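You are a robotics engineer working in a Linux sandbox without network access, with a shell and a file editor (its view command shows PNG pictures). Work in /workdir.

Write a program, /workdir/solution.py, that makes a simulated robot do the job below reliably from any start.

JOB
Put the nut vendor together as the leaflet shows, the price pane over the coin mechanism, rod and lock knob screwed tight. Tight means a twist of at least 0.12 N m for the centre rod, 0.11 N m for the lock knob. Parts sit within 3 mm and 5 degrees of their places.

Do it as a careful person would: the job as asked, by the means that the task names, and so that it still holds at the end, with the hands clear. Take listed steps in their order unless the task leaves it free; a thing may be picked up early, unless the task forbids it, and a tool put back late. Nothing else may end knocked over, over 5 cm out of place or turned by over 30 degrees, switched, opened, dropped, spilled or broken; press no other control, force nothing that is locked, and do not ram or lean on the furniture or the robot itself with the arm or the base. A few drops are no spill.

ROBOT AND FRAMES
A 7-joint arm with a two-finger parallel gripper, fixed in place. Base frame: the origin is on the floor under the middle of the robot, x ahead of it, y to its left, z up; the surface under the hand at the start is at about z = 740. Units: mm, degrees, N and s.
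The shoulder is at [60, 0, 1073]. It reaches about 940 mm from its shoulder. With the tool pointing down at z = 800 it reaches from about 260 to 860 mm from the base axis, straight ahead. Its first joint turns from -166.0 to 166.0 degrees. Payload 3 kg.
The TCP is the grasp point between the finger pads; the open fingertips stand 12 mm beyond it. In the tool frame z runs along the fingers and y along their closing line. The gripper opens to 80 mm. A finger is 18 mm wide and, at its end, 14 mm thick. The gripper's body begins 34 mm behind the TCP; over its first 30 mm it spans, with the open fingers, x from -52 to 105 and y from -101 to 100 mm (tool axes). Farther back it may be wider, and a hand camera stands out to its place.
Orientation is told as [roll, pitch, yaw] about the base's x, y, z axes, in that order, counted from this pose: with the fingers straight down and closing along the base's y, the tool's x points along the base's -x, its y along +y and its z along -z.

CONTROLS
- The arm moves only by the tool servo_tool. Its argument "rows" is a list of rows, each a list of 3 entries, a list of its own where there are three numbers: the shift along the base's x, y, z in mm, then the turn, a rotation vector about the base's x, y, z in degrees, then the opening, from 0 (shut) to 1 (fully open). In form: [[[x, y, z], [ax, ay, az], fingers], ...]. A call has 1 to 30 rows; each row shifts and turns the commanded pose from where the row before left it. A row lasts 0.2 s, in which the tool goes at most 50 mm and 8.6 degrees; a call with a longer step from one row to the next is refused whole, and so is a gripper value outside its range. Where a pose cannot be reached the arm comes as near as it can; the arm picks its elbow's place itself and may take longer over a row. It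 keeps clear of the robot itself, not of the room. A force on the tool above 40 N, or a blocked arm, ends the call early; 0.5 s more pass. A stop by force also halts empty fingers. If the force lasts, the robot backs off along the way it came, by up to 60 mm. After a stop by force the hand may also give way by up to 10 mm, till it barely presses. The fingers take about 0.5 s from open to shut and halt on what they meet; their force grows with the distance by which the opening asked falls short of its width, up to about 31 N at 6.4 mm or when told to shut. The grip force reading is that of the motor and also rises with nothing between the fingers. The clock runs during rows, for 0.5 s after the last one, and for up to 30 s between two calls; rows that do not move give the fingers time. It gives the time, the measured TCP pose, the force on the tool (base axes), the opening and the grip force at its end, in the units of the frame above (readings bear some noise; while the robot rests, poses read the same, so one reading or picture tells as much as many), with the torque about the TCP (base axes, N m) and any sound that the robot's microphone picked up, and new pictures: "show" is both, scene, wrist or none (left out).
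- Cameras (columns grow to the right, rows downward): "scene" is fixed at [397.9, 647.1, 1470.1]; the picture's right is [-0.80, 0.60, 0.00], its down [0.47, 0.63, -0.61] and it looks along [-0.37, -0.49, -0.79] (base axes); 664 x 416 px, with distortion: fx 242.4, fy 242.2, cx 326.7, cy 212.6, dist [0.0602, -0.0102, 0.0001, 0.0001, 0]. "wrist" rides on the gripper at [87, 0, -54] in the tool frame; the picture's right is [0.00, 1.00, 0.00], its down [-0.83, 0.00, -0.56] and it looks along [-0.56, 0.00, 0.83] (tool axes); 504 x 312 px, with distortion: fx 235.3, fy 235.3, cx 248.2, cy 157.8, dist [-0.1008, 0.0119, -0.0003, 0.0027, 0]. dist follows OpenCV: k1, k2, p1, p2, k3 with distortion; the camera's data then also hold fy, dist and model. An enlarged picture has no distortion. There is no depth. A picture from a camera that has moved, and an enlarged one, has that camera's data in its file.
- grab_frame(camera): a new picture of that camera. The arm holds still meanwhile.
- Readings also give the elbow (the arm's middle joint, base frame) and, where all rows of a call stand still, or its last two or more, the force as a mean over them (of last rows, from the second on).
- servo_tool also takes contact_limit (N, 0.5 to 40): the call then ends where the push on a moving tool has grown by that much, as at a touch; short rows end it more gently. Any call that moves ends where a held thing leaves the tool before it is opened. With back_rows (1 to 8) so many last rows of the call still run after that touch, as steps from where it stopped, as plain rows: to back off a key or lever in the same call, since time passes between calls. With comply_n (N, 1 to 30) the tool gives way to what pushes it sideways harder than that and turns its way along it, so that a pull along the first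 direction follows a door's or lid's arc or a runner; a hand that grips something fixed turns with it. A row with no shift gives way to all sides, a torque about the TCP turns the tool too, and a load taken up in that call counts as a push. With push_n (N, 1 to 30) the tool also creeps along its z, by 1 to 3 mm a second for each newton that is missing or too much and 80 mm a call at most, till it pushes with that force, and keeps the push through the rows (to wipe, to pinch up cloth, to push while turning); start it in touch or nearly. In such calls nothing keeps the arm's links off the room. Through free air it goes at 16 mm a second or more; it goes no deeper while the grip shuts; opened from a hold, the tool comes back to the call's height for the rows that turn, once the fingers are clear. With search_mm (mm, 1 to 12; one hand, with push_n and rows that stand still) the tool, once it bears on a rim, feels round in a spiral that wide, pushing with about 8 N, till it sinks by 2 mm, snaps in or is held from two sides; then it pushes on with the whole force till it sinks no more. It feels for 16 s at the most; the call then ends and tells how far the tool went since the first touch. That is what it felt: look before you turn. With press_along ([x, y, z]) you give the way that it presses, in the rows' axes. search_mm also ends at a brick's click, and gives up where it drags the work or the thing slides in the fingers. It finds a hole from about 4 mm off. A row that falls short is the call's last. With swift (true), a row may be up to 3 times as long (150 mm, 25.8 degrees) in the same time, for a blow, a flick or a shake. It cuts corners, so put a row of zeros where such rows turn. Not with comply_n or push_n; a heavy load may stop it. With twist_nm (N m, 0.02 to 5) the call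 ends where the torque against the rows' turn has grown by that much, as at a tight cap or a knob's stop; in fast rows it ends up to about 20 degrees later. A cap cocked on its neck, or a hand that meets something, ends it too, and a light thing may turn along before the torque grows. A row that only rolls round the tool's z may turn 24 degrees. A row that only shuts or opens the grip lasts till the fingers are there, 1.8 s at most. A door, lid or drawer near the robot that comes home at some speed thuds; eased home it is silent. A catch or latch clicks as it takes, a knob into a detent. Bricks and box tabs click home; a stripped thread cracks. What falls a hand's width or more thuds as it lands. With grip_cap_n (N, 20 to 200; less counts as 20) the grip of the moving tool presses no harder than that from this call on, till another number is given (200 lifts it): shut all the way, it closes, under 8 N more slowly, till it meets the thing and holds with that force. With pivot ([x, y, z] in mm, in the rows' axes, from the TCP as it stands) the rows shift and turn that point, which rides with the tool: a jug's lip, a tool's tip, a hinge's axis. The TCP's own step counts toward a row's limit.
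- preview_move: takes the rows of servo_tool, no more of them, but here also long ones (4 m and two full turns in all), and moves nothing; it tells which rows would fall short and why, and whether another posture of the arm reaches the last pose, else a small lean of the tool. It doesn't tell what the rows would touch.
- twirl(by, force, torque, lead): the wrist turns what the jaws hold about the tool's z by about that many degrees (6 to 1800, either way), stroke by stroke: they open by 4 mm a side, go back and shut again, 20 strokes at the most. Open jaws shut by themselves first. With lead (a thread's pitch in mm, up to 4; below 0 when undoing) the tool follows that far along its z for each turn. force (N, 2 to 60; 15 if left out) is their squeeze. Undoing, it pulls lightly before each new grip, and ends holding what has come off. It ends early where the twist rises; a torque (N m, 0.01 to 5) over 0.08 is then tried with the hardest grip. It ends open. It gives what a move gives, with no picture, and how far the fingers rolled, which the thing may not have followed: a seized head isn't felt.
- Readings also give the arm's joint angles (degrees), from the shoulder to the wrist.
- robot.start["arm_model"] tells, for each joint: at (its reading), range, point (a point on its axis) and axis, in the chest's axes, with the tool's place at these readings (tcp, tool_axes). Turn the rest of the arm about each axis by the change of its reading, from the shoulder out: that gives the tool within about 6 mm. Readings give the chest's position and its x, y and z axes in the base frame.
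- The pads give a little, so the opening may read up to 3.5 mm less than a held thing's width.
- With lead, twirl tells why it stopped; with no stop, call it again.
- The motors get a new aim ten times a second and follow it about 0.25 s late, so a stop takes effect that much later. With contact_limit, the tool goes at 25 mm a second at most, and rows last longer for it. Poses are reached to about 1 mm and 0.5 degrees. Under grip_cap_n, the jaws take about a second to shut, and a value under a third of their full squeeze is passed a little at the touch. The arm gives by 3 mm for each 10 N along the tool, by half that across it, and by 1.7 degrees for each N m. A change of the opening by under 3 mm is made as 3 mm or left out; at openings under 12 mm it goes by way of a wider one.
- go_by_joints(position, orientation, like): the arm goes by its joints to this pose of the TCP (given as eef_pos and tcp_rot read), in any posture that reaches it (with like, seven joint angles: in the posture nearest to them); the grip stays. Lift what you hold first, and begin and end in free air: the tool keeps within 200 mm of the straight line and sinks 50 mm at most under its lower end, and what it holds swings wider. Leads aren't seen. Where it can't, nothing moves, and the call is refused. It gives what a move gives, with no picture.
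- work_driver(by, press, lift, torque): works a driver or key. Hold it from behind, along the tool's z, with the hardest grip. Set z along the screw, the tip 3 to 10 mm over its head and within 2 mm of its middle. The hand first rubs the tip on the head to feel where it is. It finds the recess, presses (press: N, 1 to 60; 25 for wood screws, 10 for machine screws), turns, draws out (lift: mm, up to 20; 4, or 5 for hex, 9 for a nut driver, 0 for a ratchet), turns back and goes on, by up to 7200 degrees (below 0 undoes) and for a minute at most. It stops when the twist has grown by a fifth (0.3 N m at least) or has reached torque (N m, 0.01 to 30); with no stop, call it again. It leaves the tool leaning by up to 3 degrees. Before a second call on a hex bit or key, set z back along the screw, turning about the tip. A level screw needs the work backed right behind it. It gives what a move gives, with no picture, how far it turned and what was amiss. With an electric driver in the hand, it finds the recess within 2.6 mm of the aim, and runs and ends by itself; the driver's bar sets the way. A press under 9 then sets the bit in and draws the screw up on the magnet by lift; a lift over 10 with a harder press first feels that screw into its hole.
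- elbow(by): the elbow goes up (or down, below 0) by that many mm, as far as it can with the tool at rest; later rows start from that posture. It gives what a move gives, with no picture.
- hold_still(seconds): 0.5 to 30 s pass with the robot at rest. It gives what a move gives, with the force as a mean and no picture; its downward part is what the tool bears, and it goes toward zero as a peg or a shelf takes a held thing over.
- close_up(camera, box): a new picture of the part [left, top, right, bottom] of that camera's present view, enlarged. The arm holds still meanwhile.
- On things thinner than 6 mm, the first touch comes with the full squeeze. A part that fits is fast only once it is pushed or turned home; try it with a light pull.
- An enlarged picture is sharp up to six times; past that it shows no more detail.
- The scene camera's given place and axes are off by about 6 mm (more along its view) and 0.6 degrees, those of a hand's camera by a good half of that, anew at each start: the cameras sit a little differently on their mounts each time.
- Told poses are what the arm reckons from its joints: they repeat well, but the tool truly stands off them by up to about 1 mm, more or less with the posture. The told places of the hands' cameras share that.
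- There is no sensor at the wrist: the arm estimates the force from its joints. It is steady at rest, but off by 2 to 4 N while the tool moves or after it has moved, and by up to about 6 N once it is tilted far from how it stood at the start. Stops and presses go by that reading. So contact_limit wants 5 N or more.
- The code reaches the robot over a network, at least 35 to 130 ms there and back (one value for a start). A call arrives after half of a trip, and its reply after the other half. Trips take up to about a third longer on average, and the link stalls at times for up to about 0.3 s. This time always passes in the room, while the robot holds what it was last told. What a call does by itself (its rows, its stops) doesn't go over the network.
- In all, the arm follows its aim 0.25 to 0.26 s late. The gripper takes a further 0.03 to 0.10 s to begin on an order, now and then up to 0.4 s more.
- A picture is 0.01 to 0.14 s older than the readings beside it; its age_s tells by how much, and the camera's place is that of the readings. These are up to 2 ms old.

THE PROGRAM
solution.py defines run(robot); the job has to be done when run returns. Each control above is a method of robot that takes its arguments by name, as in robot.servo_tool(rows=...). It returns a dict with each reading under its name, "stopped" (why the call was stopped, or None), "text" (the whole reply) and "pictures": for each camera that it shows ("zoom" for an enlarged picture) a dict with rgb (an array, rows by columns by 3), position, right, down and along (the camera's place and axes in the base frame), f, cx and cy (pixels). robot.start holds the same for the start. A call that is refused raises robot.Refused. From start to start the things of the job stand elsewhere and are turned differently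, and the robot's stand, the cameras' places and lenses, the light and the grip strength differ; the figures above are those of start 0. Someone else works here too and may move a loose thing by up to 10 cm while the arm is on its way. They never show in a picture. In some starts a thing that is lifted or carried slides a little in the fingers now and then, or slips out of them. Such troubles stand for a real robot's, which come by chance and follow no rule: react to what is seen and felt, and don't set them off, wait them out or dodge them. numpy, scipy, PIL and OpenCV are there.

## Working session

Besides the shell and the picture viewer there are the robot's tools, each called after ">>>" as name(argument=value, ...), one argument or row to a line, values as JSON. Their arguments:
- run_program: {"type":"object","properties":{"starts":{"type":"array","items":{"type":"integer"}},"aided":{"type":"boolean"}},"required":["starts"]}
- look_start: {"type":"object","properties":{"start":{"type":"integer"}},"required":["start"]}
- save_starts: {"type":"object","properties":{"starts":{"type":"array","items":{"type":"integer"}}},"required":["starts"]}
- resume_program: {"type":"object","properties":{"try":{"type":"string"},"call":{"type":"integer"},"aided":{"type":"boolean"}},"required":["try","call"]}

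Start 0 reads:
clock: 0.0
eef_pos: [381.2, 300.5, 1063.4]
tcp_rot: [0.0, 0.0, 0.0]
force: [0.0, 0.0, 0.0]
moment: [0.0, 0.0, 0.0]
width: 80.0
finger_force: 0.0
joint angles: [42.2, -18.0, 0.8, 139.3, 0.3, 58.8, 42.8]
elbow: [45.2, -12.0, 1399.0]
chest position: [0.1, -0.1, 1073.2]
chest axes: [[1.0, 0.0004, 0.0], [-0.0004, 1.0, 0.0], [0.0, 0.0, 1.0]]
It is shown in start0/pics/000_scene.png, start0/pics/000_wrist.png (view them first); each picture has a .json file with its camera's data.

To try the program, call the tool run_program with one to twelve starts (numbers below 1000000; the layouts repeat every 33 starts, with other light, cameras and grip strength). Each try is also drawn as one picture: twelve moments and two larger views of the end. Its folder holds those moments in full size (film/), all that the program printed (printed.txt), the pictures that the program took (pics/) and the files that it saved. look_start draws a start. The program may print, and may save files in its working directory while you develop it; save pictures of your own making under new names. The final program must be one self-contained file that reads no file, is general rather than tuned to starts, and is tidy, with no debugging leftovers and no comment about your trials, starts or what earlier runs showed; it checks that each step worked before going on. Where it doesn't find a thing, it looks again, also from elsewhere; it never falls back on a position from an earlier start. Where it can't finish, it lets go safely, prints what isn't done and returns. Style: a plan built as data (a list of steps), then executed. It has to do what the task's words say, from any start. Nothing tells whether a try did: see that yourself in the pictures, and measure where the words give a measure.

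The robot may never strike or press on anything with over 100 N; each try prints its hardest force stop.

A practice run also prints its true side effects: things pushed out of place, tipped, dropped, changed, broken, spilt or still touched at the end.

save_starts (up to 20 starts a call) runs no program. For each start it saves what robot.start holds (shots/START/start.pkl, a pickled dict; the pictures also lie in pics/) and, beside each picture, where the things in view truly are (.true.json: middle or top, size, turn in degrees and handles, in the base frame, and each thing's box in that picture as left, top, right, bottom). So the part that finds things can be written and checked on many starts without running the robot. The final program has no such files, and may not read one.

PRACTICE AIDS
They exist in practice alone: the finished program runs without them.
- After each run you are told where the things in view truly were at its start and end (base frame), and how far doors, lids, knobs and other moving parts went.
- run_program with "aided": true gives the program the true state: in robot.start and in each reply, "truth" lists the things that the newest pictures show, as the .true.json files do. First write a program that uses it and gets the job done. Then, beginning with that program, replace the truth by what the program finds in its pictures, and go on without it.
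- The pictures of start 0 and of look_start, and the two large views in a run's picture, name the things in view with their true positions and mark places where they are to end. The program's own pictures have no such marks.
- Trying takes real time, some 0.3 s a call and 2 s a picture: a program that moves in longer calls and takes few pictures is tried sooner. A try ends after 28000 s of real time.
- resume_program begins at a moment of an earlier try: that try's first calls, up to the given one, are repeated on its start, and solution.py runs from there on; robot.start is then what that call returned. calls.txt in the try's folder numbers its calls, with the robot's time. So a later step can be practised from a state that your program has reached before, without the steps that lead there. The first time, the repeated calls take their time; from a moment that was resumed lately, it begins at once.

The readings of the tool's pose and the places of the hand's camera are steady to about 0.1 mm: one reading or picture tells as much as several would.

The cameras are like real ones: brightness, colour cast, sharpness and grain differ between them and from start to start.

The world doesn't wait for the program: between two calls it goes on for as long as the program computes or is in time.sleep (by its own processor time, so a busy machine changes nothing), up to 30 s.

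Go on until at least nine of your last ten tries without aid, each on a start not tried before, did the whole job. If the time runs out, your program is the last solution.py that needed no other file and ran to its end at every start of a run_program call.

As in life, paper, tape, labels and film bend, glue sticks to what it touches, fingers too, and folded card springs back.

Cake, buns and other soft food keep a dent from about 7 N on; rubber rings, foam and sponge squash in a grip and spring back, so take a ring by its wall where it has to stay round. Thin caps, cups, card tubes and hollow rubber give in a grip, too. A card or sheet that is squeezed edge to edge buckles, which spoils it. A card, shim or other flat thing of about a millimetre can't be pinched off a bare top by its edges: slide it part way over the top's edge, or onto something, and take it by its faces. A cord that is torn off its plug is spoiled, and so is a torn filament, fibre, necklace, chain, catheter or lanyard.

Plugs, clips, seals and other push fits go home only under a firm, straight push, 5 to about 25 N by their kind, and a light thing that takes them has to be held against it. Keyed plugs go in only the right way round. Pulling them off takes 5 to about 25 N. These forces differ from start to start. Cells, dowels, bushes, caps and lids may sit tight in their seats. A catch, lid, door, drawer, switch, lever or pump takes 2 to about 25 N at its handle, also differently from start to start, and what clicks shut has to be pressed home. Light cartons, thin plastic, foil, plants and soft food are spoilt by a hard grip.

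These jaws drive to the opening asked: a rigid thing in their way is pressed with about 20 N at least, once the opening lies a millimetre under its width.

```bash
cd /workdir; ls -laR . | head -50; cat start0/pics/*.json; nproc; free -g; python3 -c "import cv2, scipy, numpy, sys; print(cv2.__version__, scipy.__version__, numpy.__version__, sys.version)"; pip list 2>/dev/null
```

```text
.:
total 16
drwxr-xr-x  4 agent agent 4096 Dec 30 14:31 .
drwxr-xr-x 22 root  root  4096 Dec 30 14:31 ..
drwxr-xr-x  2 agent agent 4096 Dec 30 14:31 pics
drwxr-xr-x  3 agent agent 4096 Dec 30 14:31 start0

./pics:
total 8
drwxr-xr-x 2 agent agent 4096 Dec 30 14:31 .
drwxr-xr-x 4 agent agent 4096 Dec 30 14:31 ..

./start0:
total 12
drwxr-xr-x 3 agent agent 4096 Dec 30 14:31 .
drwxr-xr-x 4 agent agent 4096 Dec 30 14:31 ..
drwxr-xr-x 2 agent agent 4096 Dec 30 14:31 pics

./start0/pics:
total 636
drwxr-xr-x 2 agent agent   4096 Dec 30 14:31 .
drwxr-xr-x 3 agent agent   4096 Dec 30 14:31 ..
-rw-r--r-- 1 agent agent    274 Jan  1  1970 000_scene.json
-rw-r--r-- 1 agent agent 396566 Jan  1  1970 000_scene.png
-rw-r--r-- 1 agent agent    274 Jan  1  1970 000_wrist.json
-rw-r--r-- 1 agent agent 236558 Jan  1  1970 000_wrist.png
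{"position": [397.9, 647.1, 1470.1], "right": [-0.8016, 0.5979, 0.0], "down": [0.4723, 0.6332, -0.6132], "along": [-0.3666, -0.4915, -0.7899], "f": 242.4, "cx": 326.7, "cy": 212.6, "fy": 242.2, "dist": [0.0602, -0.0102, 0.0001, 0.0001, 0], "model": "radial", "age_s": 0.014}{"position": [294.5, 300.6, 1117.2], "right": [-0.0007, 1.0, -0.0014], "down": [0.8272, 0.0014, 0.5618], "along": [0.5618, -0.0008, -0.8273], "f": 235.3, "cx": 248.2, "cy": 157.8, "fy": 235.3, "dist": [-0.1008, 0.0119, -0.0003, 0.0027, 0], "model": "radial", "age_s": 0.046}2
               total        used        free      shared  buff/cache   available
Mem:               3           0           3           0           0           3
Swap:              0           0           0
4.12.0 1.16.1 2.3.5 3.13.15 (main, Aug  5 2026, 12:25:43) [GCC 15.3.0]
```

View /workdir/start0/pics/000_scene.png

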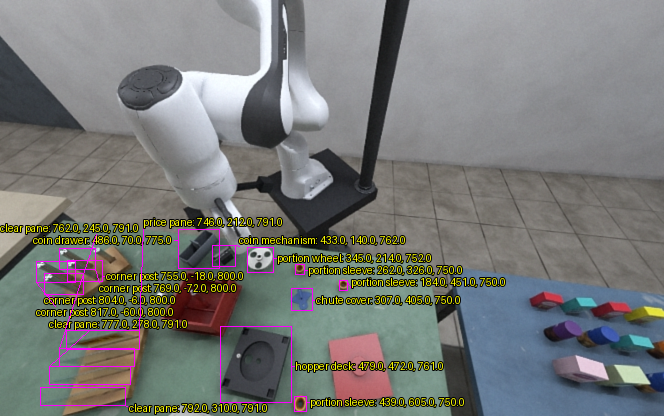

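View /workdir/start0/pics/000_wrist.png

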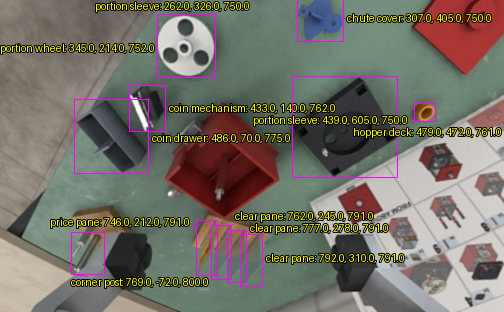

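>>> save_starts(
  starts=[0,1,2,3,4,5,6,7,8,9,10,11,12,13,14,15,16,17,18,19],
)

```text
shots/0: start.pkl, pics/000_scene.true.json, pics/000_wrist.true.json
shots/1: start.pkl, pics/000_scene.true.json, pics/000_wrist.true.json
shots/2: start.pkl, pics/000_scene.true.json, pics/000_wrist.true.json
shots/3: start.pkl, pics/000_scene.true.json, pics/000_wrist.true.json
shots/4: start.pkl, pics/000_scene.true.json, pics/000_wrist.true.json
shots/5: start.pkl, pics/000_scene.true.json, pics/000_wrist.true.json
shots/6: start.pkl, pics/000_scene.true.json, pics/000_wrist.true.json
shots/7: start.pkl, pics/000_scene.true.json, pics/000_wrist.true.json
shots/8: start.pkl, pics/000_scene.true.json, pics/000_wrist.true.json
shots/9: start.pkl, pics/000_scene.true.json, pics/000_wrist.true.json
shots/10: start.pkl, pics/000_scene.true.json, pics/000_wrist.true.json
shots/11: start.pkl, pics/000_scene.true.json, pics/000_wrist.true.json
shots/12: start.pkl, pics/000_scene.true.json, pics/000_wrist.true.json
shots/13: start.pkl, pics/000_scene.true.json, pics/000_wrist.true.json
shots/14: start.pkl, pics/000_scene.true.json, pics/000_wrist.true.json
shots/15: start.pkl, pics/000_scene.true.json, pics/000_wrist.true.json
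shots/16: start.pkl, pics/000_scene.true.json, pics/000_wrist.true.json
shots/17: start.pkl, pics/000_scene.true.json, pics/000_wrist.true.json
shots/18: start.pkl, pics/000_scene.true.json, pics/000_wrist.true.json
shots/19: start.pkl, pics/000_scene.true.json, pics/000_wrist.true.json
```

>>> look_start(
  start=1,
)

```text
clock: 0.0
eef_pos: [200.6, 391.6, 1044.0]
tcp_rot: [0.1, -0.1, 0.1]
force: [0.0, 0.0, 0.0]
moment: [0.0, 0.0, 0.0]
width: 80.0
finger_force: 0.1
joint angles: [70.3, -21.1, 0.0, 145.1, -0.1, 55.8, 70.3]
elbow: [48.1, -34.0, 1398.1]
chest position: [0.0, -0.1, 1073.0]
chest axes: [[1.0, 0.0004, 0.0], [-0.0004, 1.0, 0.0], [0.0, 0.0, 1.0]]
pictures: runs/002_start1/pics/000_scene.png, runs/002_start1/pics/000_wrist.png
```

```bash
cd /workdir; ls -R shots/0 runs; python3 -c "
import json
for c in ['scene','wrist']:
    d=json.load(open(f'shots/0/pics/000_{c}.true.json'))
    print(type(d))
    for t in (d if isinstance(d,list) else d.items()): print(t)
import pickle
s=pickle.load(open('shots/0/start.pkl','rb'))
for k,v in s.items():
    if k!='pictures': print(k,v)
for k,v in s['pictures'].items():
    print(k,{a:(b if a!='rgb' else b.shape) for a,b in v.items()})
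"
```

```text
runs:
002_start1

runs/002_start1:
pics

runs/002_start1/pics:
000_scene.json
000_scene.png
000_wrist.json
000_wrist.png

shots/0:
pics
start.pkl

shots/0/pics:
000_scene.json
000_scene.png
000_scene.true.json
000_wrist.json
000_wrist.png
000_wrist.true.json
<class 'dict'>
('time_s', 0.0)
('things', [{'name': 'coin drawer', 'centre': [486.0, 70.0, 775.0], 'size': [116.0, 41.0, 70.0], 'yaw': 26.0, 'tilt': 0, 'foot_top_z': [740.0, 810.0], 'box': [178, 229, 219, 268]}, {'name': 'coin mechanism', 'centre': [433.0, 140.0, 762.0], 'size': [60.0, 38.0, 44.0], 'yaw': 10.0, 'tilt': 0, 'foot_top_z': [740.0, 784.0], 'box': [212, 245, 235, 266]}, {'name': 'hopper deck', 'centre': [479.0, 472.0, 761.0], 'size': [130.0, 130.0, 43.0], 'yaw': 42.0, 'tilt': 0, 'foot_top_z': [740.0, 783.0], 'box': [220, 326, 291, 402]}, {'name': 'portion wheel', 'centre': [345.0, 214.0, 752.0], 'size': [82.0, 82.0, 24.0], 'yaw': 84.0, 'tilt': 0, 'foot_top_z': [740.0, 764.0], 'box': [247, 247, 273, 272]}, {'name': 'portion sleeve', 'centre': [262.0, 326.0, 750.0], 'size': [27.0, 26.0, 21.0], 'yaw': 3.0, 'tilt': 0, 'foot_top_z': [740.0, 761.0], 'box': [295, 264, 304, 274]}, {'name': 'portion sleeve', 'centre': [184.0, 451.0, 750.0], 'size': [27.0, 26.0, 21.0], 'yaw': 163.0, 'tilt': 0, 'foot_top_z': [740.0, 761.0], 'box': [339, 280, 347, 290]}, {'name': 'portion sleeve', 'centre': [439.0, 605.0, 750.0], 'size': [27.0, 26.0, 21.0], 'yaw': -40.0, 'tilt': 0, 'foot_top_z': [740.0, 761.0], 'box': [294, 396, 306, 411]}, {'name': 'chute cover', 'centre': [307.0, 405.0, 750.0], 'size': [66.0, 65.0, 20.0], 'yaw': -18.0, 'tilt': 0, 'foot_top_z': [740.0, 760.0], 'box': [291, 288, 312, 310]}, {'name': 'corner post', 'centre': [755.0, -18.0, 800.0], 'size': [14.0, 14.0, 110.0], 'yaw': -76.0, 'tilt': 0, 'foot_top_z':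 [745.0, 855.0], 'box': [67, 260, 102, 281]}, {'name': 'corner post', 'centre': [769.0, -72.0, 800.0], 'size': [14.0, 14.0, 110.0], 'yaw': -76.0, 'tilt': 0, 'foot_top_z': [745.0, 855.0], 'box': [59, 248, 95, 269]}, {'name': 'corner post', 'centre': [804.0, -6.0, 800.0], 'size': [14.0, 14.0, 110.0], 'yaw': -76.0, 'tilt': 0, 'foot_top_z': [745.0, 855.0], 'box': [44, 273, 83, 294]}, {'name': 'corner post', 'centre': [817.0, -60.0, 800.0], 'size': [14.0, 14.0, 110.0], 'yaw': -76.0, 'tilt': 0, 'foot_top_z': [745.0, 855.0], 'box': [36, 261, 75, 282]}, {'name': 'clear pane', 'centre': [792.0, 310.0, 791.0], 'size': [102.0, 3.0, 93.0], 'yaw': -25.0, 'tilt': 2, 'foot_top_z': [745.0, 838.0], 'box': [40, 387, 125, 405]}, {'name': 'clear pane', 'centre': [777.0, 278.0, 791.0], 'size': [102.0, 3.0, 93.0], 'yaw': -25.0, 'tilt': 2, 'foot_top_z': [745.0, 838.0], 'box': [49, 366, 130, 384]}, {'name': 'clear pane', 'centre': [762.0, 245.0, 791.0], 'size': [102.0, 3.0, 93.0], 'yaw': -25.0, 'tilt': 2, 'foot_top_z': [745.0, 838.0], 'box': [59, 348, 134, 366]}, {'name': 'price pane', 'centre': [746.0, 212.0, 791.0], 'size': [102.0, 3.0, 93.0], 'yaw': -25.0, 'tilt': 2, 'foot_top_z': [745.0, 838.0], 'box': [66, 330, 139, 349]}])
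<class 'dict'>
('time_s', 0.0)
('things', [{'name': 'coin drawer', 'centre': [486.0, 70.0, 775.0], 'size': [116.0, 41.0, 70.0], 'yaw': 26.0, 'tilt': 0, 'foot_top_z': [740.0, 810.0], 'box': [74, 99, 148, 173]}, {'name': 'coin mechanism', 'centre': [433.0, 140.0, 762.0], 'size': [60.0, 38.0, 44.0], 'yaw': 10.0, 'tilt': 0, 'foot_top_z': [740.0, 784.0], 'box': [129, 85, 165, 131]}, {'name': 'hopper deck', 'centre': [479.0, 472.0, 761.0], 'size': [130.0, 130.0, 43.0], 'yaw': 42.0, 'tilt': 0, 'foot_top_z': [740.0, 783.0], 'box': [292, 76, 397, 177]}, {'name': 'portion wheel', 'centre': [345.0, 214.0, 752.0], 'size': [82.0, 82.0, 24.0], 'yaw': 84.0, 'tilt': 0, 'foot_top_z': [740.0, 764.0], 'box': [157, 14, 215, 77]}, {'name': 'portion sleeve', 'centre': [262.0, 326.0, 750.0], 'size': [27.0, 26.0, 21.0], 'yaw': 3.0, 'tilt': 0, 'foot_top_z': [740.0, 761.0], 'box': [256, -23, 278, -9]}, {'name': 'portion sleeve', 'centre': [184.0, 451.0, 750.0], 'size': [27.0, 26.0, 21.0], 'yaw': 163.0, 'tilt': 0, 'foot_top_z': [740.0, 761.0]}, {'name': 'portion sleeve', 'centre': [439.0, 605.0, 750.0], 'size': [27.0, 26.0, 21.0], 'yaw': -40.0, 'tilt': 0, 'foot_top_z': [740.0, 761.0], 'box': [414, 103, 435, 121]}, {'name': 'chute cover', 'centre': [307.0, 405.0, 750.0], 'size': [66.0, 65.0, 20.0], 'yaw': -18.0, 'tilt': 0, 'foot_top_z': [740.0, 760.0], 'box': [297, -9, 343, 41]}, {'name': 'corner post', 'centre': [755.0, -18.0, 800.0], 'size': [14.0, 14.0, 110.0], 'yaw': -76.0, 'tilt': 0, 'foot_top_z': [745.0, 855.0]}, {'name': 'corner post', 'centre': [769.0, -72.0, 800.0], 'size': [14.0, 14.0, 110.0], 'yaw': -76.0, 'tilt': 0, 'foot_top_z': [745.0, 855.0], 'box': [71, 232, 104, 274]}, {'name': 'corner post', 'centre': [804.0, -6.0, 800.0], 'size': [14.0, 14.0, 110.0], 'yaw': -76.0, 'tilt': 0, 'foot_top_z':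 [745.0, 855.0]}, {'name': 'corner post', 'centre': [817.0, -60.0, 800.0], 'size': [14.0, 14.0, 110.0], 'yaw': -76.0, 'tilt': 0, 'foot_top_z': [745.0, 855.0]}, {'name': 'clear pane', 'centre': [792.0, 310.0, 791.0], 'size': [102.0, 3.0, 93.0], 'yaw': -25.0, 'tilt': 2, 'foot_top_z': [745.0, 838.0], 'box': [240, 234, 262, 286]}, {'name': 'clear pane', 'centre': [777.0, 278.0, 791.0], 'size': [102.0, 3.0, 93.0], 'yaw': -25.0, 'tilt': 2, 'foot_top_z': [745.0, 838.0], 'box': [227, 230, 246, 282]}, {'name': 'clear pane', 'centre': [762.0, 245.0, 791.0], 'size': [102.0, 3.0, 93.0], 'yaw': -25.0, 'tilt': 2, 'foot_top_z': [745.0, 838.0], 'box': [211, 225, 231, 279]}, {'name': 'price pane', 'centre': [746.0, 212.0, 791.0], 'size': [102.0, 3.0, 93.0], 'yaw': -25.0, 'tilt': 2, 'foot_top_z': [745.0, 838.0], 'box': [196, 220, 217, 275]}])
stopped None
text clock: 0.0
eef_pos: [381.2, 300.5, 1063.4]
tcp_rot: [0.0, 0.0, 0.0]
force: [0.0, 0.0, 0.0]
moment: [0.0, 0.0, 0.0]
width: 80.0
finger_force: 0.0
joint angles: [42.2, -18.0, 0.8, 139.3, 0.3, 58.8, 42.8]
elbow: [45.2, -12.0, 1399.0]
chest position: [0.1, -0.1, 1073.2]
chest axes: [[1.0, 0.0004, 0.0], [-0.0004, 1.0, 0.0], [0.0, 0.0, 1.0]]
clock 0.0
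eef_pos [381.2, 300.5, 1063.4]
tcp_rot [0.0, 0.0, 0.0]
force [0.0, 0.0, 0.0]
moment [0.0, 0.0, 0.0]
width 80.0
finger_force 0.0
joint angles [42.2, -18.0, 0.8, 139.3, 0.3, 58.8, 42.8]
elbow [45.2, -12.0, 1399.0]
chest position [0.1, -0.1, 1073.2]
chest axes [[1.0, 0.0004, 0.0], [-0.0004, 1.0, 0.0], [0.0, 0.0, 1.0]]
arm_model {'at': [42.24, -18.04, 0.78, 139.28, 0.27, 58.77, 42.84], 'range': [[-164.0, 164.0], [-99.0, 99.0], [-164.0, 164.0], [6.0, 174.0], [-164.0, 164.0], [-33.0, 179.0], [-209.0, 119.0]], 'point': [[60.0, 0.0, 0.0], [60.0, 0.0, 0.0], [-12.5, -65.8, 300.5], [44.8, -12.2, 326.0], [316.7, 240.4, 197.4], [316.7, 240.4, 197.4], [381.3, 300.2, 90.4]], 'axis': [[0.0, 0.0, 1.0], [-0.6722, 0.7403, 0.0], [-0.2293, -0.2082, 0.9508], [-0.6818, 0.7316, -0.0042], [0.627, 0.5814, -0.5185], [-0.68, 0.7332, -0.0002], [0.0001, -0.0001, -1.0]], 'slides': [False, False, False, False, False, False, False], 'tcp': [381.3, 300.2, -9.6], 'tool_axes': [[-1.0, 0.0, -0.0001], [0.0, 1.0, -0.0001], [0.0001, -0.0001, -1.0]]}
scene {'position': array([ 397.9,  647.1, 1470.1]), 'right': array([-0.8016,  0.5979,  0.    ]), 'down': array([ 0.4723,  0.6332, -0.6132]), 'along': array([-0.3666, -0.4915, -0.7899]), 'f': 242.4, 'cx': 326.7, 'cy': 212.6, 'fy': 242.2, 'dist': array([ 0.0602, -0.0102,  0.0001,  0.0001,  0.    ]), 'model': 'radial', 'age_s': 0.014, 'rgb': (416, 664, 3)}
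wrist {'position': array([ 294.5,  300.6, 1117.2]), 'right': array([-7.0e-04,  1.0e+00, -1.4e-03]), 'down': array([0.8272, 0.0014, 0.5618]), 'along': array([ 5.618e-01, -8.000e-04, -8.273e-01]), 'f': 235.3, 'cx': 248.2, 'cy': 157.8, 'fy': 235.3, 'dist': array([-0.1008,  0.0119, -0.0003,  0.0027,  0.    ]), 'model': 'radial', 'age_s': 0.046, 'rgb': (312, 504, 3)}
```

View /workdir/runs/002_start1/pics/000_scene.png

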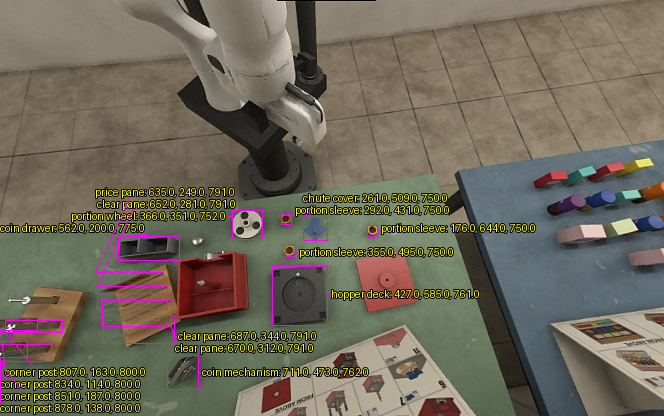

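View /workdir/runs/002_start1/pics/000_wrist.png

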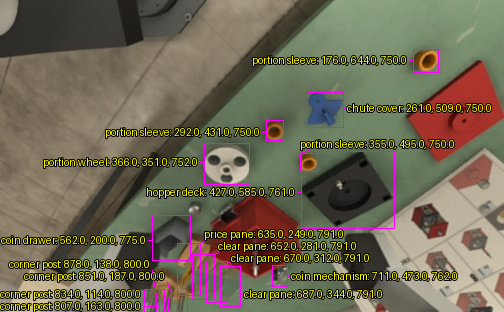

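```bash
cd /workdir; mkdir -p tmp; cat > tools_mont.py <<'E'
import sys, cv2, numpy as np
def mont(files, cols, out, scale=1.0, label=True):
    ims=[]
    for f in files:
        im=cv2.imread(f) if isinstance(f,str) else f
        if scale!=1: im=cv2.resize(im,None,fx=scale,fy=scale,interpolation=cv2.INTER_CUBIC if scale>1 else cv2.INTER_AREA)
        if label and isinstance(f,str):
            im=im.copy(); cv2.putText(im,'/'.join(f.split('/')[-3:]).replace('pics/',''),(3,12),0,0.4,(0,255,255),1)
        ims.append(im)
    h=max(i.shape[0] for i in ims); w=max(i.shape[1] for i in ims)
    rows=(len(ims)+cols-1)//cols
    M=np.zeros((rows*h,cols*w,3),np.uint8)
    for k,i in enumerate(ims):
        M[k//cols*h:k//cols*h+i.shape[0],k%cols*w:k%cols*w+i.shape[1]]=i
    cv2.imwrite(out,M)
if __name__=='__main__':
    mont(sys.argv[4:],int(sys.argv[2]),sys.argv[1],float(sys.argv[3]))
E
python3 tools_mont.py tmp/m.png 3 1 shots/{0,2,3,4,5,6,7,8,9}/pics/000_scene.png
python3 - <<'E'
import json,pickle
for s in range(20):
    d=json.load(open(f'shots/{s}/pics/000_scene.true.json'))
    st=pickle.load(open(f'shots/{s}/start.pkl','rb'))
    print(s, st['eef_pos'], st['chest position'], st['arm_model']['point'][0], st['pictures']['scene']['position'], st['pictures']['scene']['f'], st['pictures']['wrist']['f'], len(d['things']))
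    print('    ',' '.join(f"{t['name'].split()[-1][:4]}({t['centre'][0]:.0f},{t['centre'][1]:.0f},{t['yaw']:.0f})" for t in d['things']), d['things'][0]['foot_top_z'])
E
```

```text
0 [381.2, 300.5, 1063.4] [0.1, -0.1, 1073.2] [60.0, 0.0, 0.0] [ 397.9  647.1 1470.1] 242.4 235.3 16
     draw(486,70,26) mech(433,140,10) deck(479,472,42) whee(345,214,84) slee(262,326,3) slee(184,451,163) slee(439,605,-40) cove(307,405,-18) post(755,-18,-76) post(769,-72,-76) post(804,-6,-76) post(817,-60,-76) pane(792,310,-25) pane(777,278,-25) pane(762,245,-25) pane(746,212,-25) [740.0, 810.0]
1 [200.6, 391.6, 1044.0] [0.0, -0.1, 1073.0] [60.0, 0.0, 0.0] [ 398.4  648.8 1469.2] 263.9 235.3 16
     draw(562,200,-48) mech(711,473,-175) deck(427,585,-49) whee(366,351,26) slee(176,644,72) slee(292,431,-143) slee(355,495,118) cove(261,509,128) post(807,163,-61) post(834,114,-61) post(851,187,-61) post(878,138,-61) pane(687,344,-29) pane(670,312,-29) pane(652,281,-29) pane(635,249,-29) [740.0, 810.0]
2 [444.5, 309.1, 1028.3] [0.0, 0.1, 1073.0] [60.0, 0.0, 0.0] [ 402.   649.3 1469.3] 246.6 235.3 16
     draw(844,381,-62) mech(641,-45,-2) deck(501,476,-144) whee(326,302,50) slee(348,465,-132) slee(163,446,-113) slee(150,560,-8) cove(264,409,56) post(791,0,-26) post(841,-24,-26) post(812,45,-26) post(863,21,-26) pane(734,184,-43) pane(710,157,-43) pane(685,131,-43) pane(660,105,-43) [740.0, 810.0]
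3 [403.8, 370.3, 1104.3] [-0.1, -0.0, 1073.1] [60.0, 0.0, 0.0] [ 400.   648.  1469.2] 342.5 235.3 16
     draw(550,66,151) mech(444,221,15) deck(408,525,-39) whee(343,383,-45) slee(118,498,170) slee(383,316,134) slee(72,561,107) cove(231,417,114) post(872,157,-74) post(887,103,-74) post(920,171,-74) post(935,118,-74) pane(766,311,-34) pane(746,281,-34) pane(726,251,-34) pane(706,221,-34) [740.0, 810.0]
4 [438.9, -162.6, 1020.6] [-0.1, 0.1, 1072.9] [60.0, 0.0, 0.0] [ 219.7  645.9 1310.6] 218.5 235.3 16
     draw(642,-119,-106) mech(895,72,-44) deck(508,328,-43) whee(386,104,-92) slee(125,379,18) slee(324,286,-130) slee(451,235,23) cove(237,410,44) post(820,-65,-24) post(871,-88,-24) post(841,-19,-24) post(892,-42,-24) pane(743,107,-48) pane(716,83,-48) pane(689,59,-48) pane(662,35,-48) [740.0, 810.0]
5 [354.1, 190.3, 1102.5] [0.1, 0.1, 1073.0] [60.0, 0.0, 0.0] [ 403.  -496.7 1311. ] 218.5 235.3 16
     draw(738,-199,87) mech(348,-289,126) deck(498,288,-155) whee(328,-58,31) slee(445,487,-147) slee(435,579,82) slee(296,627,-165) cove(348,412,25) post(505,-225,-93) post(502,-281,-93) post(555,-228,-93) post(552,-284,-93) pane(593,-70,-95) pane(557,-67,-95) pane(521,-64,-95) pane(486,-61,-95) [740.0, 810.0]
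6 [496.6, -70.3, 997.4] [0.1, 0.0, 1073.0] [60.0, 0.0, 0.0] [  53.9 -498.2 1310.8] 336.3 235.3 16
     draw(431,-363,-55) mech(319,-450,-32) deck(591,53,179) whee(303,-227,6) slee(437,14,-106) slee(392,124,16) slee(404,200,123) cove(278,322,171) post(510,-493,-92) post(508,-549,-92) post(560,-495,-92) post(558,-551,-92) pane(668,-332,-96) pane(632,-328,-96) pane(596,-325,-96) pane(560,-321,-96) [740.0, 810.0]
7 [481.1, 62.5, 996.7] [-0.0, -0.1, 1072.9] [60.0, 0.0, 0.0] [ 224.  -649.7 1470. ] 218.5 235.3 16
     draw(395,-514,33) mech(422,-696,180) deck(570,-49,-111) whee(342,-77,114) slee(552,246,-35) slee(384,171,157) slee(382,58,-112) cove(305,-264,-163) post(588,-604,-83) post(595,-659,-83) post(638,-598,-83) post(645,-653,-83) pane(640,-449,-78) pane(605,-456,-78) pane(570,-463,-78) pane(534,-470,-78) [740.0, 810.0]
8 [473.9, -103.8, 1034.3] [0.0, -0.1, 1073.1] [60.0, 0.0, 0.0] [  54.1  648.1 1310.9] 284.4 235.3 16
     draw(590,-28,-116) mech(616,-138,-135) deck(489,410,-155) whee(424,60,153) slee(401,319,-132) slee(419,558,114) slee(369,198,7) cove(310,281,134) post(744,-86,-27) post(794,-111,-27) post(767,-41,-27) post(817,-67,-27) pane(799,187,-44) pane(774,161,-44) pane(748,135,-44) pane(723,109,-44) [740.0, 810.0]
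9 [355.6, 338.4, 1023.5] [0.1, -0.0, 1072.9] [60.0, 0.0, 0.0] [ 398.9  648.4 1469.2] 307.0 235.3 16
     draw(627,26,21) mech(490,99,9) deck(258,646,-147) whee(154,524,116) slee(79,479,111) slee(-9,564,-41) slee(-53,680,164) cove(-46,826,-36) post(693,357,-58) post(722,309,-58) post(735,383,-58) post(765,335,-58) pane(568,421,-47) pane(541,397,-47) pane(515,372,-47) pane(488,348,-47) [740.0, 810.0]
10 [442.5, 258.7, 1101.6] [-0.0, -0.1, 1073.0] [60.0, 0.0, 0.0] [  53.   497.8 1310.2] 223.6 235.3 16
     draw(478,145,170) mech(587,79,104) deck(508,497,-59) whee(369,290,-141) slee(292,338,-41) slee(419,428,146) slee(335,457,143) cove(268,406,-45) post(809,59,-55) post(841,13,-55) post(849,88,-55) post(882,42,-55) pane(863,305,-68) pane(829,292,-68) pane(796,278,-68) pane(763,265,-68) [740.0, 810.0]
11 [27.7, 465.6, 1086.0] [0.1, 0.1, 1073.0] [60.0, 0.0, 0.0] [ 398.8  648.7 1469.1] 235.8 235.3 16
     draw(508,110,-90) mech(401,248,97) deck(248,752,6) whee(162,479,124) slee(74,605,-119) slee(-122,742,51) slee(63,710,97) cove(168,621,51) post(637,373,-82) post(644,317,-82) post(686,380,-82) post(694,324,-82) pane(541,515,-42) pane(516,488,-42) pane(492,461,-42) pane(468,435,-42) [740.0, 810.0]
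12 [172.1, -436.8, 1048.6] [0.1, 0.1, 1073.0] [60.0, 0.0, 0.0] [ 218.7 -648.1 1308.9] 234.2 235.3 16
     draw(394,-662,170) mech(56,-827,-161) deck(516,-373,96) whee(259,-148,164) slee(156,-257,-119) slee(425,19,2) slee(366,-19,-57) cove(450,-117,-57) post(55,-617,-133) post(17,-658,-133) post(92,-651,-133) post(53,-692,-133) pane(205,-560,-129) pane(177,-537,-129) pane(149,-514,-129) pane(121,-492,-129) [740.0, 810.0]
13 [472.4, -111.8, 1008.7] [-0.0, 0.0, 1073.1] [60.0, 0.0, 0.0] [ 399.4  647.1 1469.7] 283.7 235.3 16
     draw(536,5,-39) mech(774,-243,-179) deck(634,393,-43) whee(383,139,63) slee(189,461,101) slee(374,258,-179) slee(580,496,52) cove(234,391,60) post(796,-45,-69) post(816,-98,-69) post(843,-28,-69) post(863,-80,-69) pane(768,138,-57) pane(738,119,-57) pane(708,99,-57) pane(678,79,-57) [740.0, 810.0]
14 [460.4, -91.3, 1036.9] [0.0, -0.1, 1072.9] [60.0, 0.0, 0.0] [  53.3  500.  1469.9] 257.1 235.3 16
     draw(561,97,129) mech(640,-74,-145) deck(427,473,-30) whee(356,215,47) slee(300,367,42) slee(165,439,-39) slee(208,506,-55) cove(104,627,-111) post(717,69,-54) post(750,24,-54) post(757,98,-54) post(790,53,-54) pane(755,277,-55) pane(726,256,-55) pane(697,236,-55) pane(667,215,-55) [740.0, 810.0]
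15 [286.0, -392.2, 1094.3] [0.0, 0.1, 1072.9] [60.0, 0.0, 0.0] [ 399.4 -646.8 1309.9] 248.7 235.3 16
     draw(317,-462,-144) mech(556,-725,6) deck(631,-254,89) whee(342,-68,-166) slee(524,205,6) slee(352,14,-85) slee(645,158,126) cove(294,-214,-13) post(511,-556,-88) post(513,-612,-88) post(561,-554,-88) post(563,-610,-88) pane(578,-420,-80) pane(543,-426,-80) pane(508,-432,-80) pane(472,-439,-80) [740.0, 810.0]
16 [391.8, -116.8, 997.0] [0.0, -0.2, 1073.1] [60.0, 0.0, 0.0] [ 398.9  498.  1469.4] 271.2 235.3 16
     draw(793,-184,76) mech(624,45,-50) deck(428,408,-75) whee(306,302,-41) slee(123,382,-90) slee(33,463,18) slee(247,204,-74) cove(360,160,-132) post(714,-26,-33) post(761,-57,-33) post(742,16,-33) post(789,-15,-33) pane(761,218,-63) pane(728,202,-63) pane(696,186,-63) pane(664,170,-63) [740.0, 810.0]
17 [356.0, 334.2, 1053.0] [-0.0, 0.1, 1072.9] [60.0, 0.0, 0.0] [ 399.8  647.9 1469.3] 325.8 235.3 16
     draw(642,-156,-167) mech(921,79,112) deck(375,435,-176) whee(592,381,74) slee(290,328,-105) slee(250,239,-142) slee(64,454,149) cove(194,344,39) post(732,9,-57) post(762,-39,-57) post(774,36,-57) post(804,-12,-57) pane(630,166,-46) pane(604,141,-46) pane(578,116,-46) pane(552,91,-46) [740.0, 810.0]
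18 [431.7, -40.9, 1046.9] [0.1, -0.0, 1072.9] [60.0, 0.0, 0.0] [ 221.4  498.4 1469.3] 237.3 235.3 16
     draw(433,202,111) mech(681,-7,-105) deck(395,516,-104) whee(326,344,104) slee(224,633,102) slee(182,695,81) slee(164,607,109) cove(234,469,63) post(796,125,-51) post(831,81,-51) post(835,156,-51) post(870,112,-51) pane(715,267,-42) pane(691,240,-42) pane(667,213,-42) pane(643,186,-42) [740.0, 810.0]
19 [479.6, 267.5, 1098.1] [-0.1, 0.1, 1073.1] [60.0, 0.0, 0.0] [ 399.3  649.2 1308.9] 218.5 235.3 16
     draw(629,-34,141) mech(826,190,12) deck(316,555,132) whee(156,377,107) slee(366,421,-29) slee(203,475,-97) slee(91,458,-127) cove(334,235,134) post(706,96,-43) post(747,58,-43) post(740,133,-43) post(781,95,-43) pane(651,222,-71) pane(617,211,-71) pane(583,199,-71) pane(549,187,-71) [740.0, 810.0]
```

View /workdir/tmp/m.png

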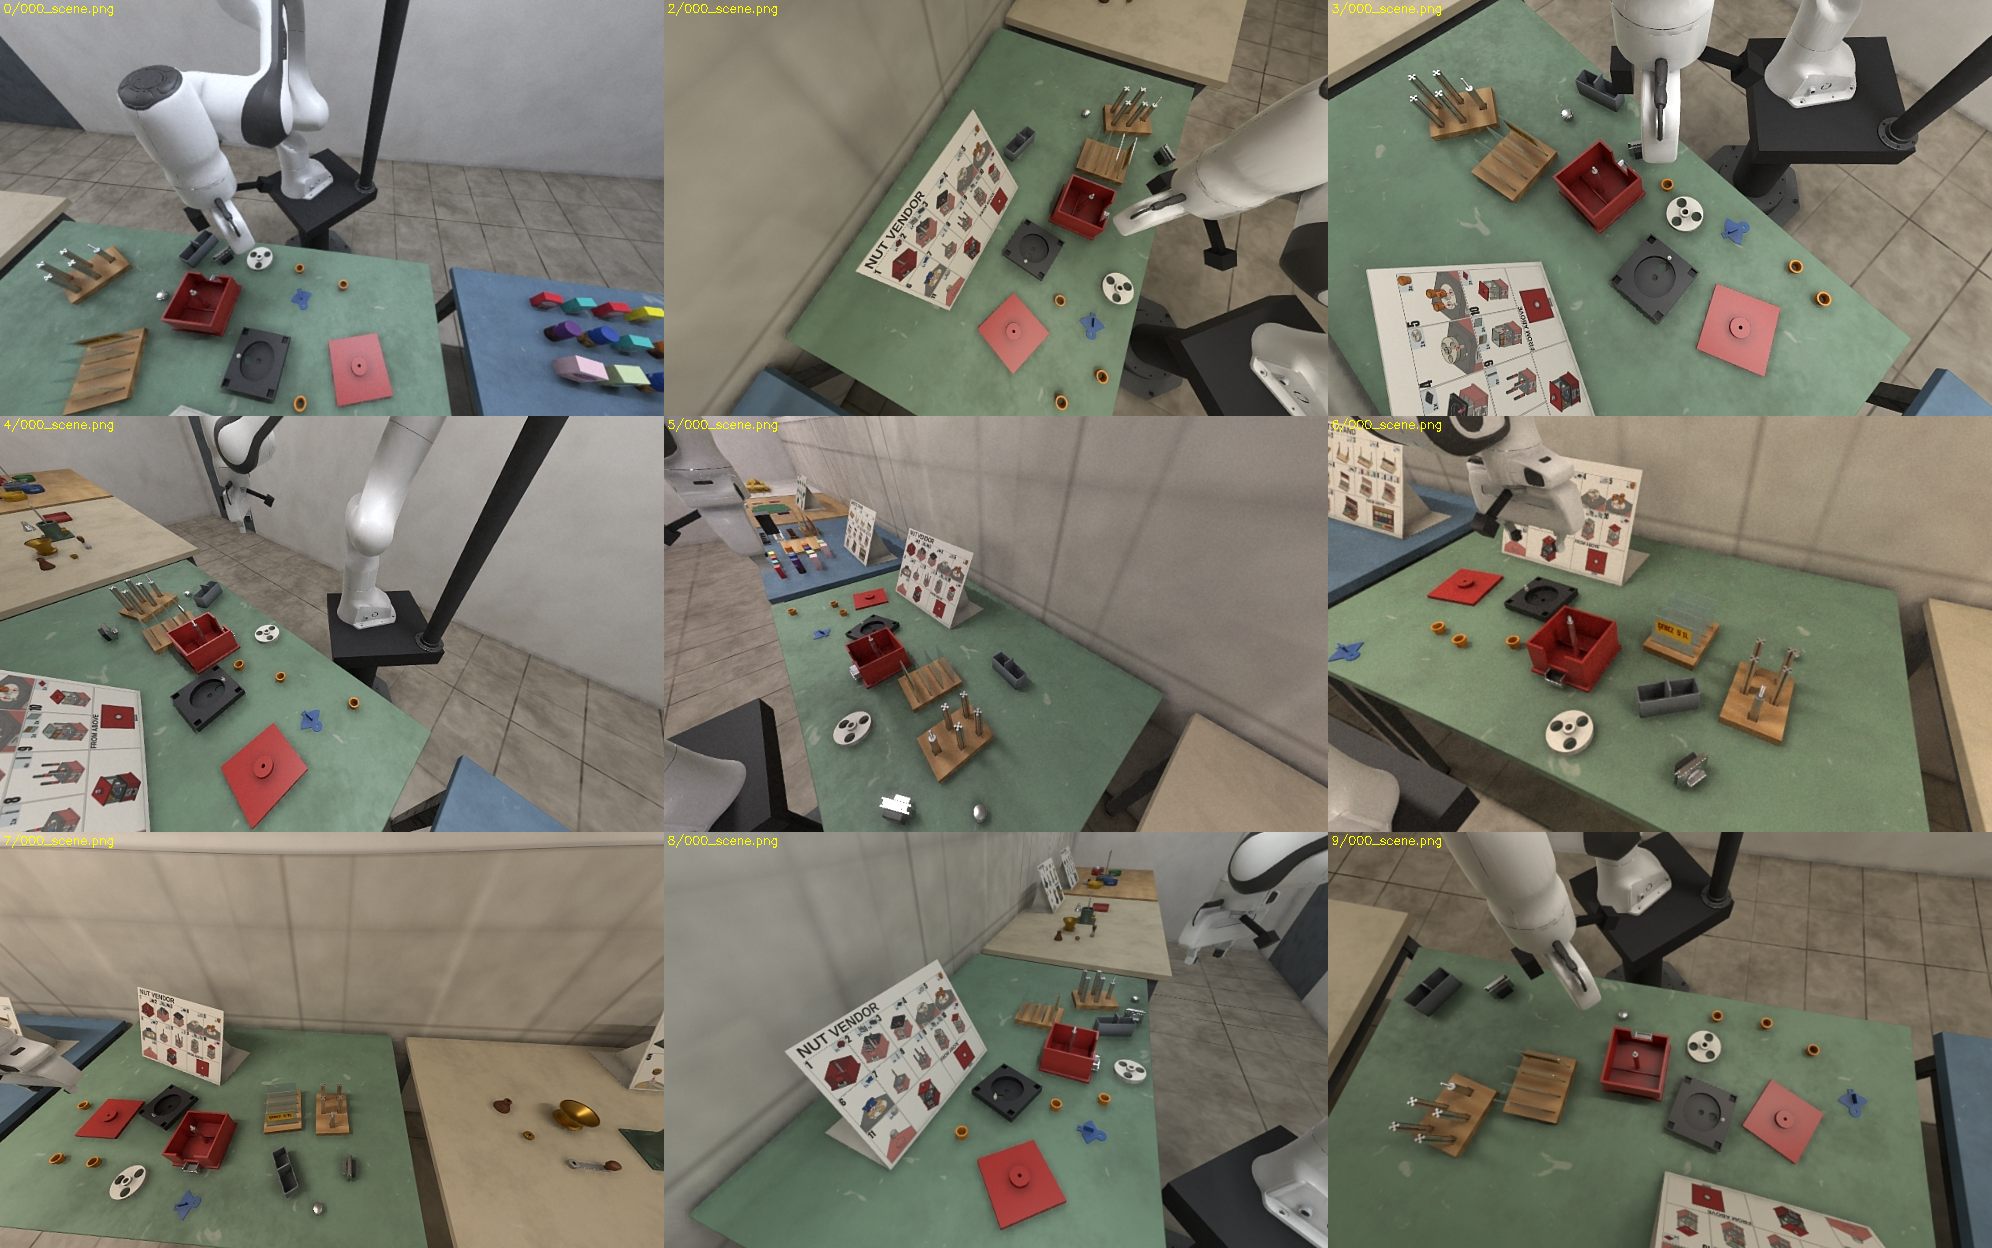

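```bash
cd /workdir; cat > solution.py <<'E'
import numpy as np, os, sys
def run(robot):
    print(os.getcwd(), os.listdir('.'), sys.version, os.cpu_count(), os.path.exists('/workdir/tools_mont.py'))
    print(robot.start.get('truth'))
    print(dir(robot))
    r=robot.close_up(camera='scene', box=[130,150,240,260])
    print(r['text']); print({k:(v if k!='rgb' else v.shape) for k,v in r['pictures']['zoom'].items()})
    r=robot.close_up(camera='scene', box=[90,250,250,350])
    r=robot.close_up(camera='scene', box=[240,250,400,350])
    r=robot.close_up(camera='scene', box=[90,316,250,416])
    r=robot.close_up(camera='scene', box=[240,316,400,416])
    r=robot.grab_frame(camera='wrist')
    print(r.keys())
    rows=[[[-10,0,10],[0,-6,0],1]]*6
    r=robot.servo_tool(rows=rows,show='both')
    print(r['text'])
    r=robot.close_up(camera='wrist', box=[126,78,378,234])
    print({k:(v if k!='rgb' else v.shape) for k,v in r['pictures']['zoom'].items()})
E
```

```text
(no output)
```

>>> run_program(
  starts=[7],
  aided=true,
)

```text
start 7: the program ran to its end; ended at 4 s after 8 calls; force stops 0; side effects: none; picture: runs/003_start7/film.png
truly, at the start (base frame, mm): coin drawer middle [395.0, -514.0, 775.0], turned 33.0 degrees; coin mechanism middle [422.0, -696.0, 762.0], turned 180.0 degrees; hopper deck middle [570.0, -49.0, 761.0], turned -111.0 degrees; portion wheel middle [342.0, -77.0, 752.0], turned 114.0 degrees; portion sleeve middle [552.0, 246.0, 750.0], turned -35.0 degrees; portion sleeve middle [384.0, 171.0, 750.0], turned 157.0 degrees; portion sleeve middle [382.0, 58.0, 750.0], turned -112.0 degrees; chute cover middle [305.0, -264.0, 750.0], turned -163.0 degrees; corner post middle [588.0, -604.0, 800.0], turned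 -83.0 degrees; corner post middle [595.0, -659.0, 800.0], turned -83.0 degrees; corner post middle [638.0, -598.0, 800.0], turned -83.0 degrees; corner post middle [645.0, -653.0, 800.0], turned -83.0 degrees; clear pane middle [640.0, -449.0, 791.0], turned -78.0 degrees; clear pane middle [605.0, -456.0, 791.0], turned -78.0 degrees; clear pane middle [570.0, -463.0, 791.0], turned -78.0 degrees; price pane middle [534.0, -470.0, 791.0], turned -78.0 degrees
truly, at the end (base frame, mm): coin drawer middle [395.0, -514.0, 775.0], turned 33.0 degrees; coin mechanism middle [422.0, -696.0, 762.0], turned 180.0 degrees; hopper deck middle [570.0, -49.0, 761.0], turned -111.0 degrees; portion wheel middle [342.0, -77.0, 752.0], turned 114.0 degrees; portion sleeve middle [552.0, 246.0, 750.0], turned -35.0 degrees; portion sleeve middle [384.0, 171.0, 750.0], turned 157.0 degrees; portion sleeve middle [382.0, 58.0, 750.0], turned -112.0 degrees; chute cover middle [305.0, -264.0, 750.0], turned -163.0 degrees; corner post middle [588.0, -604.0, 800.0], turned -83.0 degrees; corner post middle [595.0, -659.0, 800.0], turned -83.0 degrees; corner post middle [638.0, -598.0, 800.0], turned -83.0 degrees; corner post middle [645.0, -653.0, 800.0], turned -83.0 degrees; clear pane middle [640.0, -449.0, 791.0], turned -78.0 degrees; clear pane middle [605.0, -456.0, 791.0], turned -78.0 degrees; clear pane middle [570.0, -463.0, 791.0], turned -78.0 degrees; price pane middle [534.0, -470.0, 791.0], turned -78.0 degrees
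 [745.0, 855.0]}, {'name': 'corner post', 'centre': [595.0, -659.0, 800.0], 'size': [14.0, 14.0, 110.0], 'yaw': -83.0, 'tilt': 0, 'foot_top_z': [745.0, 855.0]}, {'name': 'corner post', 'centre': [638.0, -598.0, 800.0], 'size': [14.0, 14.0, 110.0], 'yaw': -83.0, 'tilt': 0, 'foot_top_z': [745.0, 855.0]}, {'name': 'corner post', 'centre': [645.0, -653.0, 800.0], 'size': [14.0, 14.0, 110.0], 'yaw': -83.0, 'tilt': 0, 'foot_top_z': [745.0, 855.0]}, {'name': 'clear pane', 'centre': [640.0, -449.0, 791.0], 'size': [102.0, 3.0, 93.0], 'yaw': -78.0, 'tilt': 2, 'foot_top_z': [745.0, 838.0]}, {'name': 'clear pane', 'centre': [605.0, -456.0, 791.0], 'size': [102.0, 3.0, 93.0], 'yaw': -78.0, 'tilt': 2, 'foot_top_z': [745.0, 838.0]}, {'name': 'clear pane', 'centre': [570.0, -463.0, 791.0], 'size': [102.0, 3.0, 93.0], 'yaw': -78.0, 'tilt': 2, 'foot_top_z': [745.0, 838.0]}, {'name': 'price pane', 'centre': [534.0, -470.0, 791.0], 'size': [102.0, 3.0, 93.0], 'yaw': -78.0, 'tilt': 2, 'foot_top_z': [745.0, 838.0]}]
['Refused', '__class__', '__delattr__', '__dict__', '__dir__', '__doc__', '__eq__', '__firstlineno__', '__format__', '__ge__', '__getattr__', '__getattribute__', '__getstate__', '__gt__', '__hash__', '__init__', '__init_subclass__', '__le__', '__lt__', '__module__', '__ne__', '__new__', '__reduce__', '__reduce_ex__', '__repr__', '__setattr__', '__sizeof__', '__static_attributes__', '__str__', '__subclasshook__', '__weakref__', '_answer', '_n', 'start']
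3.82 times; it has an f, cx and cy of its own
{'position': array([ 224. , -649.7, 1470. ]), 'right': array([ 0.0951, -0.9955,  0.    ]), 'down': array([-0.7195, -0.0688, -0.6911]), 'along': array([ 0.688 ,  0.0658, -0.7228]), 'f': 834.2, 'cx': 856.6, 'cy': 236.0, 'age_s': 0.113, 'rgb': (415, 664, 3)}
dict_keys(['stopped', 'text', 'taken', 'truth', 'pictures'])
clock: 3.7
eef_pos: [420.8, 63.0, 1057.5]
tcp_rot: [-0.2, -36.2, 0.1]
force: [0.2, -0.3, -0.7]
moment: [-0.09, -0.03, -0.01]
width: 80.0
finger_force: 0.1
joint angles: [43.6, -56.9, -39.4, 169.8, -69.6, 39.6, 58.0]
elbow: [-70.0, -196.1, 1299.0]
joints allow a turn about the tool's z of: [80.0, -270.0]
chest position: [-0.1, -0.1, 1072.9]
chest axes: [[1.0, 0.0, 0.0001], [0.0, 1.0, 0.0], [-0.0001, 0.0, 1.0]]
{'position': array([ 319. ,   63.2, 1049.7]), 'right': array([-9.0e-04,  1.0e+00, -2.4e-03]), 'down': array([0.3363, 0.0026, 0.9418]), 'along': array([ 0.9418,  0.    , -0.3363]), 'f': 451.2, 'cx': 245.2, 'cy': 159.8, 'age_s': 0.109, 'rgb': (313, 504, 3)}
```

```bash
cd /workdir; ls -R runs/003_start7; head -c 700 runs/003_start7/printed.txt; cat runs/003_start7/calls.txt; tail -20 runs/003_start7/printed.txt | cut -c1-400
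```

```text
runs/003_start7:
calls.txt
film
film.png
pics
printed.txt
solution.py

runs/003_start7/film:
00_0s.png
01_0s.png
02_0s.png
03_4s.png
04_4s.png
05_4s.png
06_4s.png
07_4s.png
08_4s.png
09_4s.png
10_4s.png
11_4s.png

runs/003_start7/pics:
000_scene.json
000_scene.png
000_wrist.json
000_wrist.png
001_zoom.json
001_zoom.png
002_zoom.json
002_zoom.png
003_zoom.json
003_zoom.png
004_zoom.json
004_zoom.png
005_zoom.json
005_zoom.png
006_wrist.json
006_wrist.png
007_scene.json
007_scene.png
007_wrist.json
007_wrist.png
008_zoom.json
008_zoom.png
/workdir/runs/003_start7 ['.link', 'solution.py', 'printed.txt', 'pics'] 3.13.15 (main, Aug  5 2026, 12:25:43) [GCC 15.3.0] 2 True
[{'name': 'coin drawer', 'centre': [395.0, -514.0, 775.0], 'size': [116.0, 41.0, 70.0], 'yaw': 33.0, 'tilt': 0, 'foot_top_z': [740.0, 810.0]}, {'name': 'coin mechanism', 'centre': [422.0, -696.0, 762.0], 'size': [60.0, 38.0, 44.0], 'yaw': 180.0, 'tilt': 0, 'foot_top_z': [740.0, 784.0]}, {'name': 'hopper deck', 'centre': [570.0, -49.0, 761.0], 'size': [130.0, 130.0, 43.0], 'yaw': -111.0, 'tilt': 0, 'foot_top_z': [740.0, 783.0]}, {'name': 'portion wheel', 'centre': [342.0, -77.0, 752.0], 'size': [82.0, 82.0, 24.0], 'yaw': 114.0, 'tilt': 0, 'foot_top_z': [740.0, 7641 0.1 s close_up
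2 0.1 s close_up
3 0.2 s close_up
4 0.2 s close_up
5 0.3 s close_up
6 0.4 s grab_frame
7 3.7 s servo_tool
8 3.8 s close_up
/workdir/runs/003_start7 ['.link', 'solution.py', 'printed.txt', 'pics'] 3.13.15 (main, Aug  5 2026, 12:25:43) [GCC 15.3.0] 2 True
[{'name': 'coin drawer', 'centre': [395.0, -514.0, 775.0], 'size': [116.0, 41.0, 70.0], 'yaw': 33.0, 'tilt': 0, 'foot_top_z': [740.0, 810.0]}, {'name': 'coin mechanism', 'centre': [422.0, -696.0, 762.0], 'size': [60.0, 38.0, 44.0], 'yaw': 180.0, 'tilt': 0, 'foot_top_z': [740.0, 784.0]}, {'name': 'hopper deck', 'centre': [570.0, -49.0, 761.0], 'size': [130.0, 130.0, 43.0], 'yaw': -111.0, 'tilt': 0,
['Refused', '__class__', '__delattr__', '__dict__', '__dir__', '__doc__', '__eq__', '__firstlineno__', '__format__', '__ge__', '__getattr__', '__getattribute__', '__getstate__', '__gt__', '__hash__', '__init__', '__init_subclass__', '__le__', '__lt__', '__module__', '__ne__', '__new__', '__reduce__', '__reduce_ex__', '__repr__', '__setattr__', '__sizeof__', '__static_attributes__', '__str__', '__s
3.82 times; it has an f, cx and cy of its own
{'position': array([ 224. , -649.7, 1470. ]), 'right': array([ 0.0951, -0.9955,  0.    ]), 'down': array([-0.7195, -0.0688, -0.6911]), 'along': array([ 0.688 ,  0.0658, -0.7228]), 'f': 834.2, 'cx': 856.6, 'cy': 236.0, 'age_s': 0.113, 'rgb': (415, 664, 3)}
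dict_keys(['stopped', 'text', 'taken', 'truth', 'pictures'])
clock: 3.7
eef_pos: [420.8, 63.0, 1057.5]
tcp_rot: [-0.2, -36.2, 0.1]
force: [0.2, -0.3, -0.7]
moment: [-0.09, -0.03, -0.01]
width: 80.0
finger_force: 0.1
joint angles: [43.6, -56.9, -39.4, 169.8, -69.6, 39.6, 58.0]
elbow: [-70.0, -196.1, 1299.0]
joints allow a turn about the tool's z of: [80.0, -270.0]
chest position: [-0.1, -0.1, 1072.9]
chest axes: [[1.0, 0.0, 0.0001], [0.0, 1.0, 0.0], [-0.0001, 0.0, 1.0]]
{'position': array([ 319. ,   63.2, 1049.7]), 'right': array([-9.0e-04,  1.0e+00, -2.4e-03]), 'down': array([0.3363, 0.0026, 0.9418]), 'along': array([ 0.9418,  0.    , -0.3363]), 'f': 451.2, 'cx': 245.2, 'cy': 159.8, 'age_s': 0.109, 'rgb': (313, 504, 3)}
```

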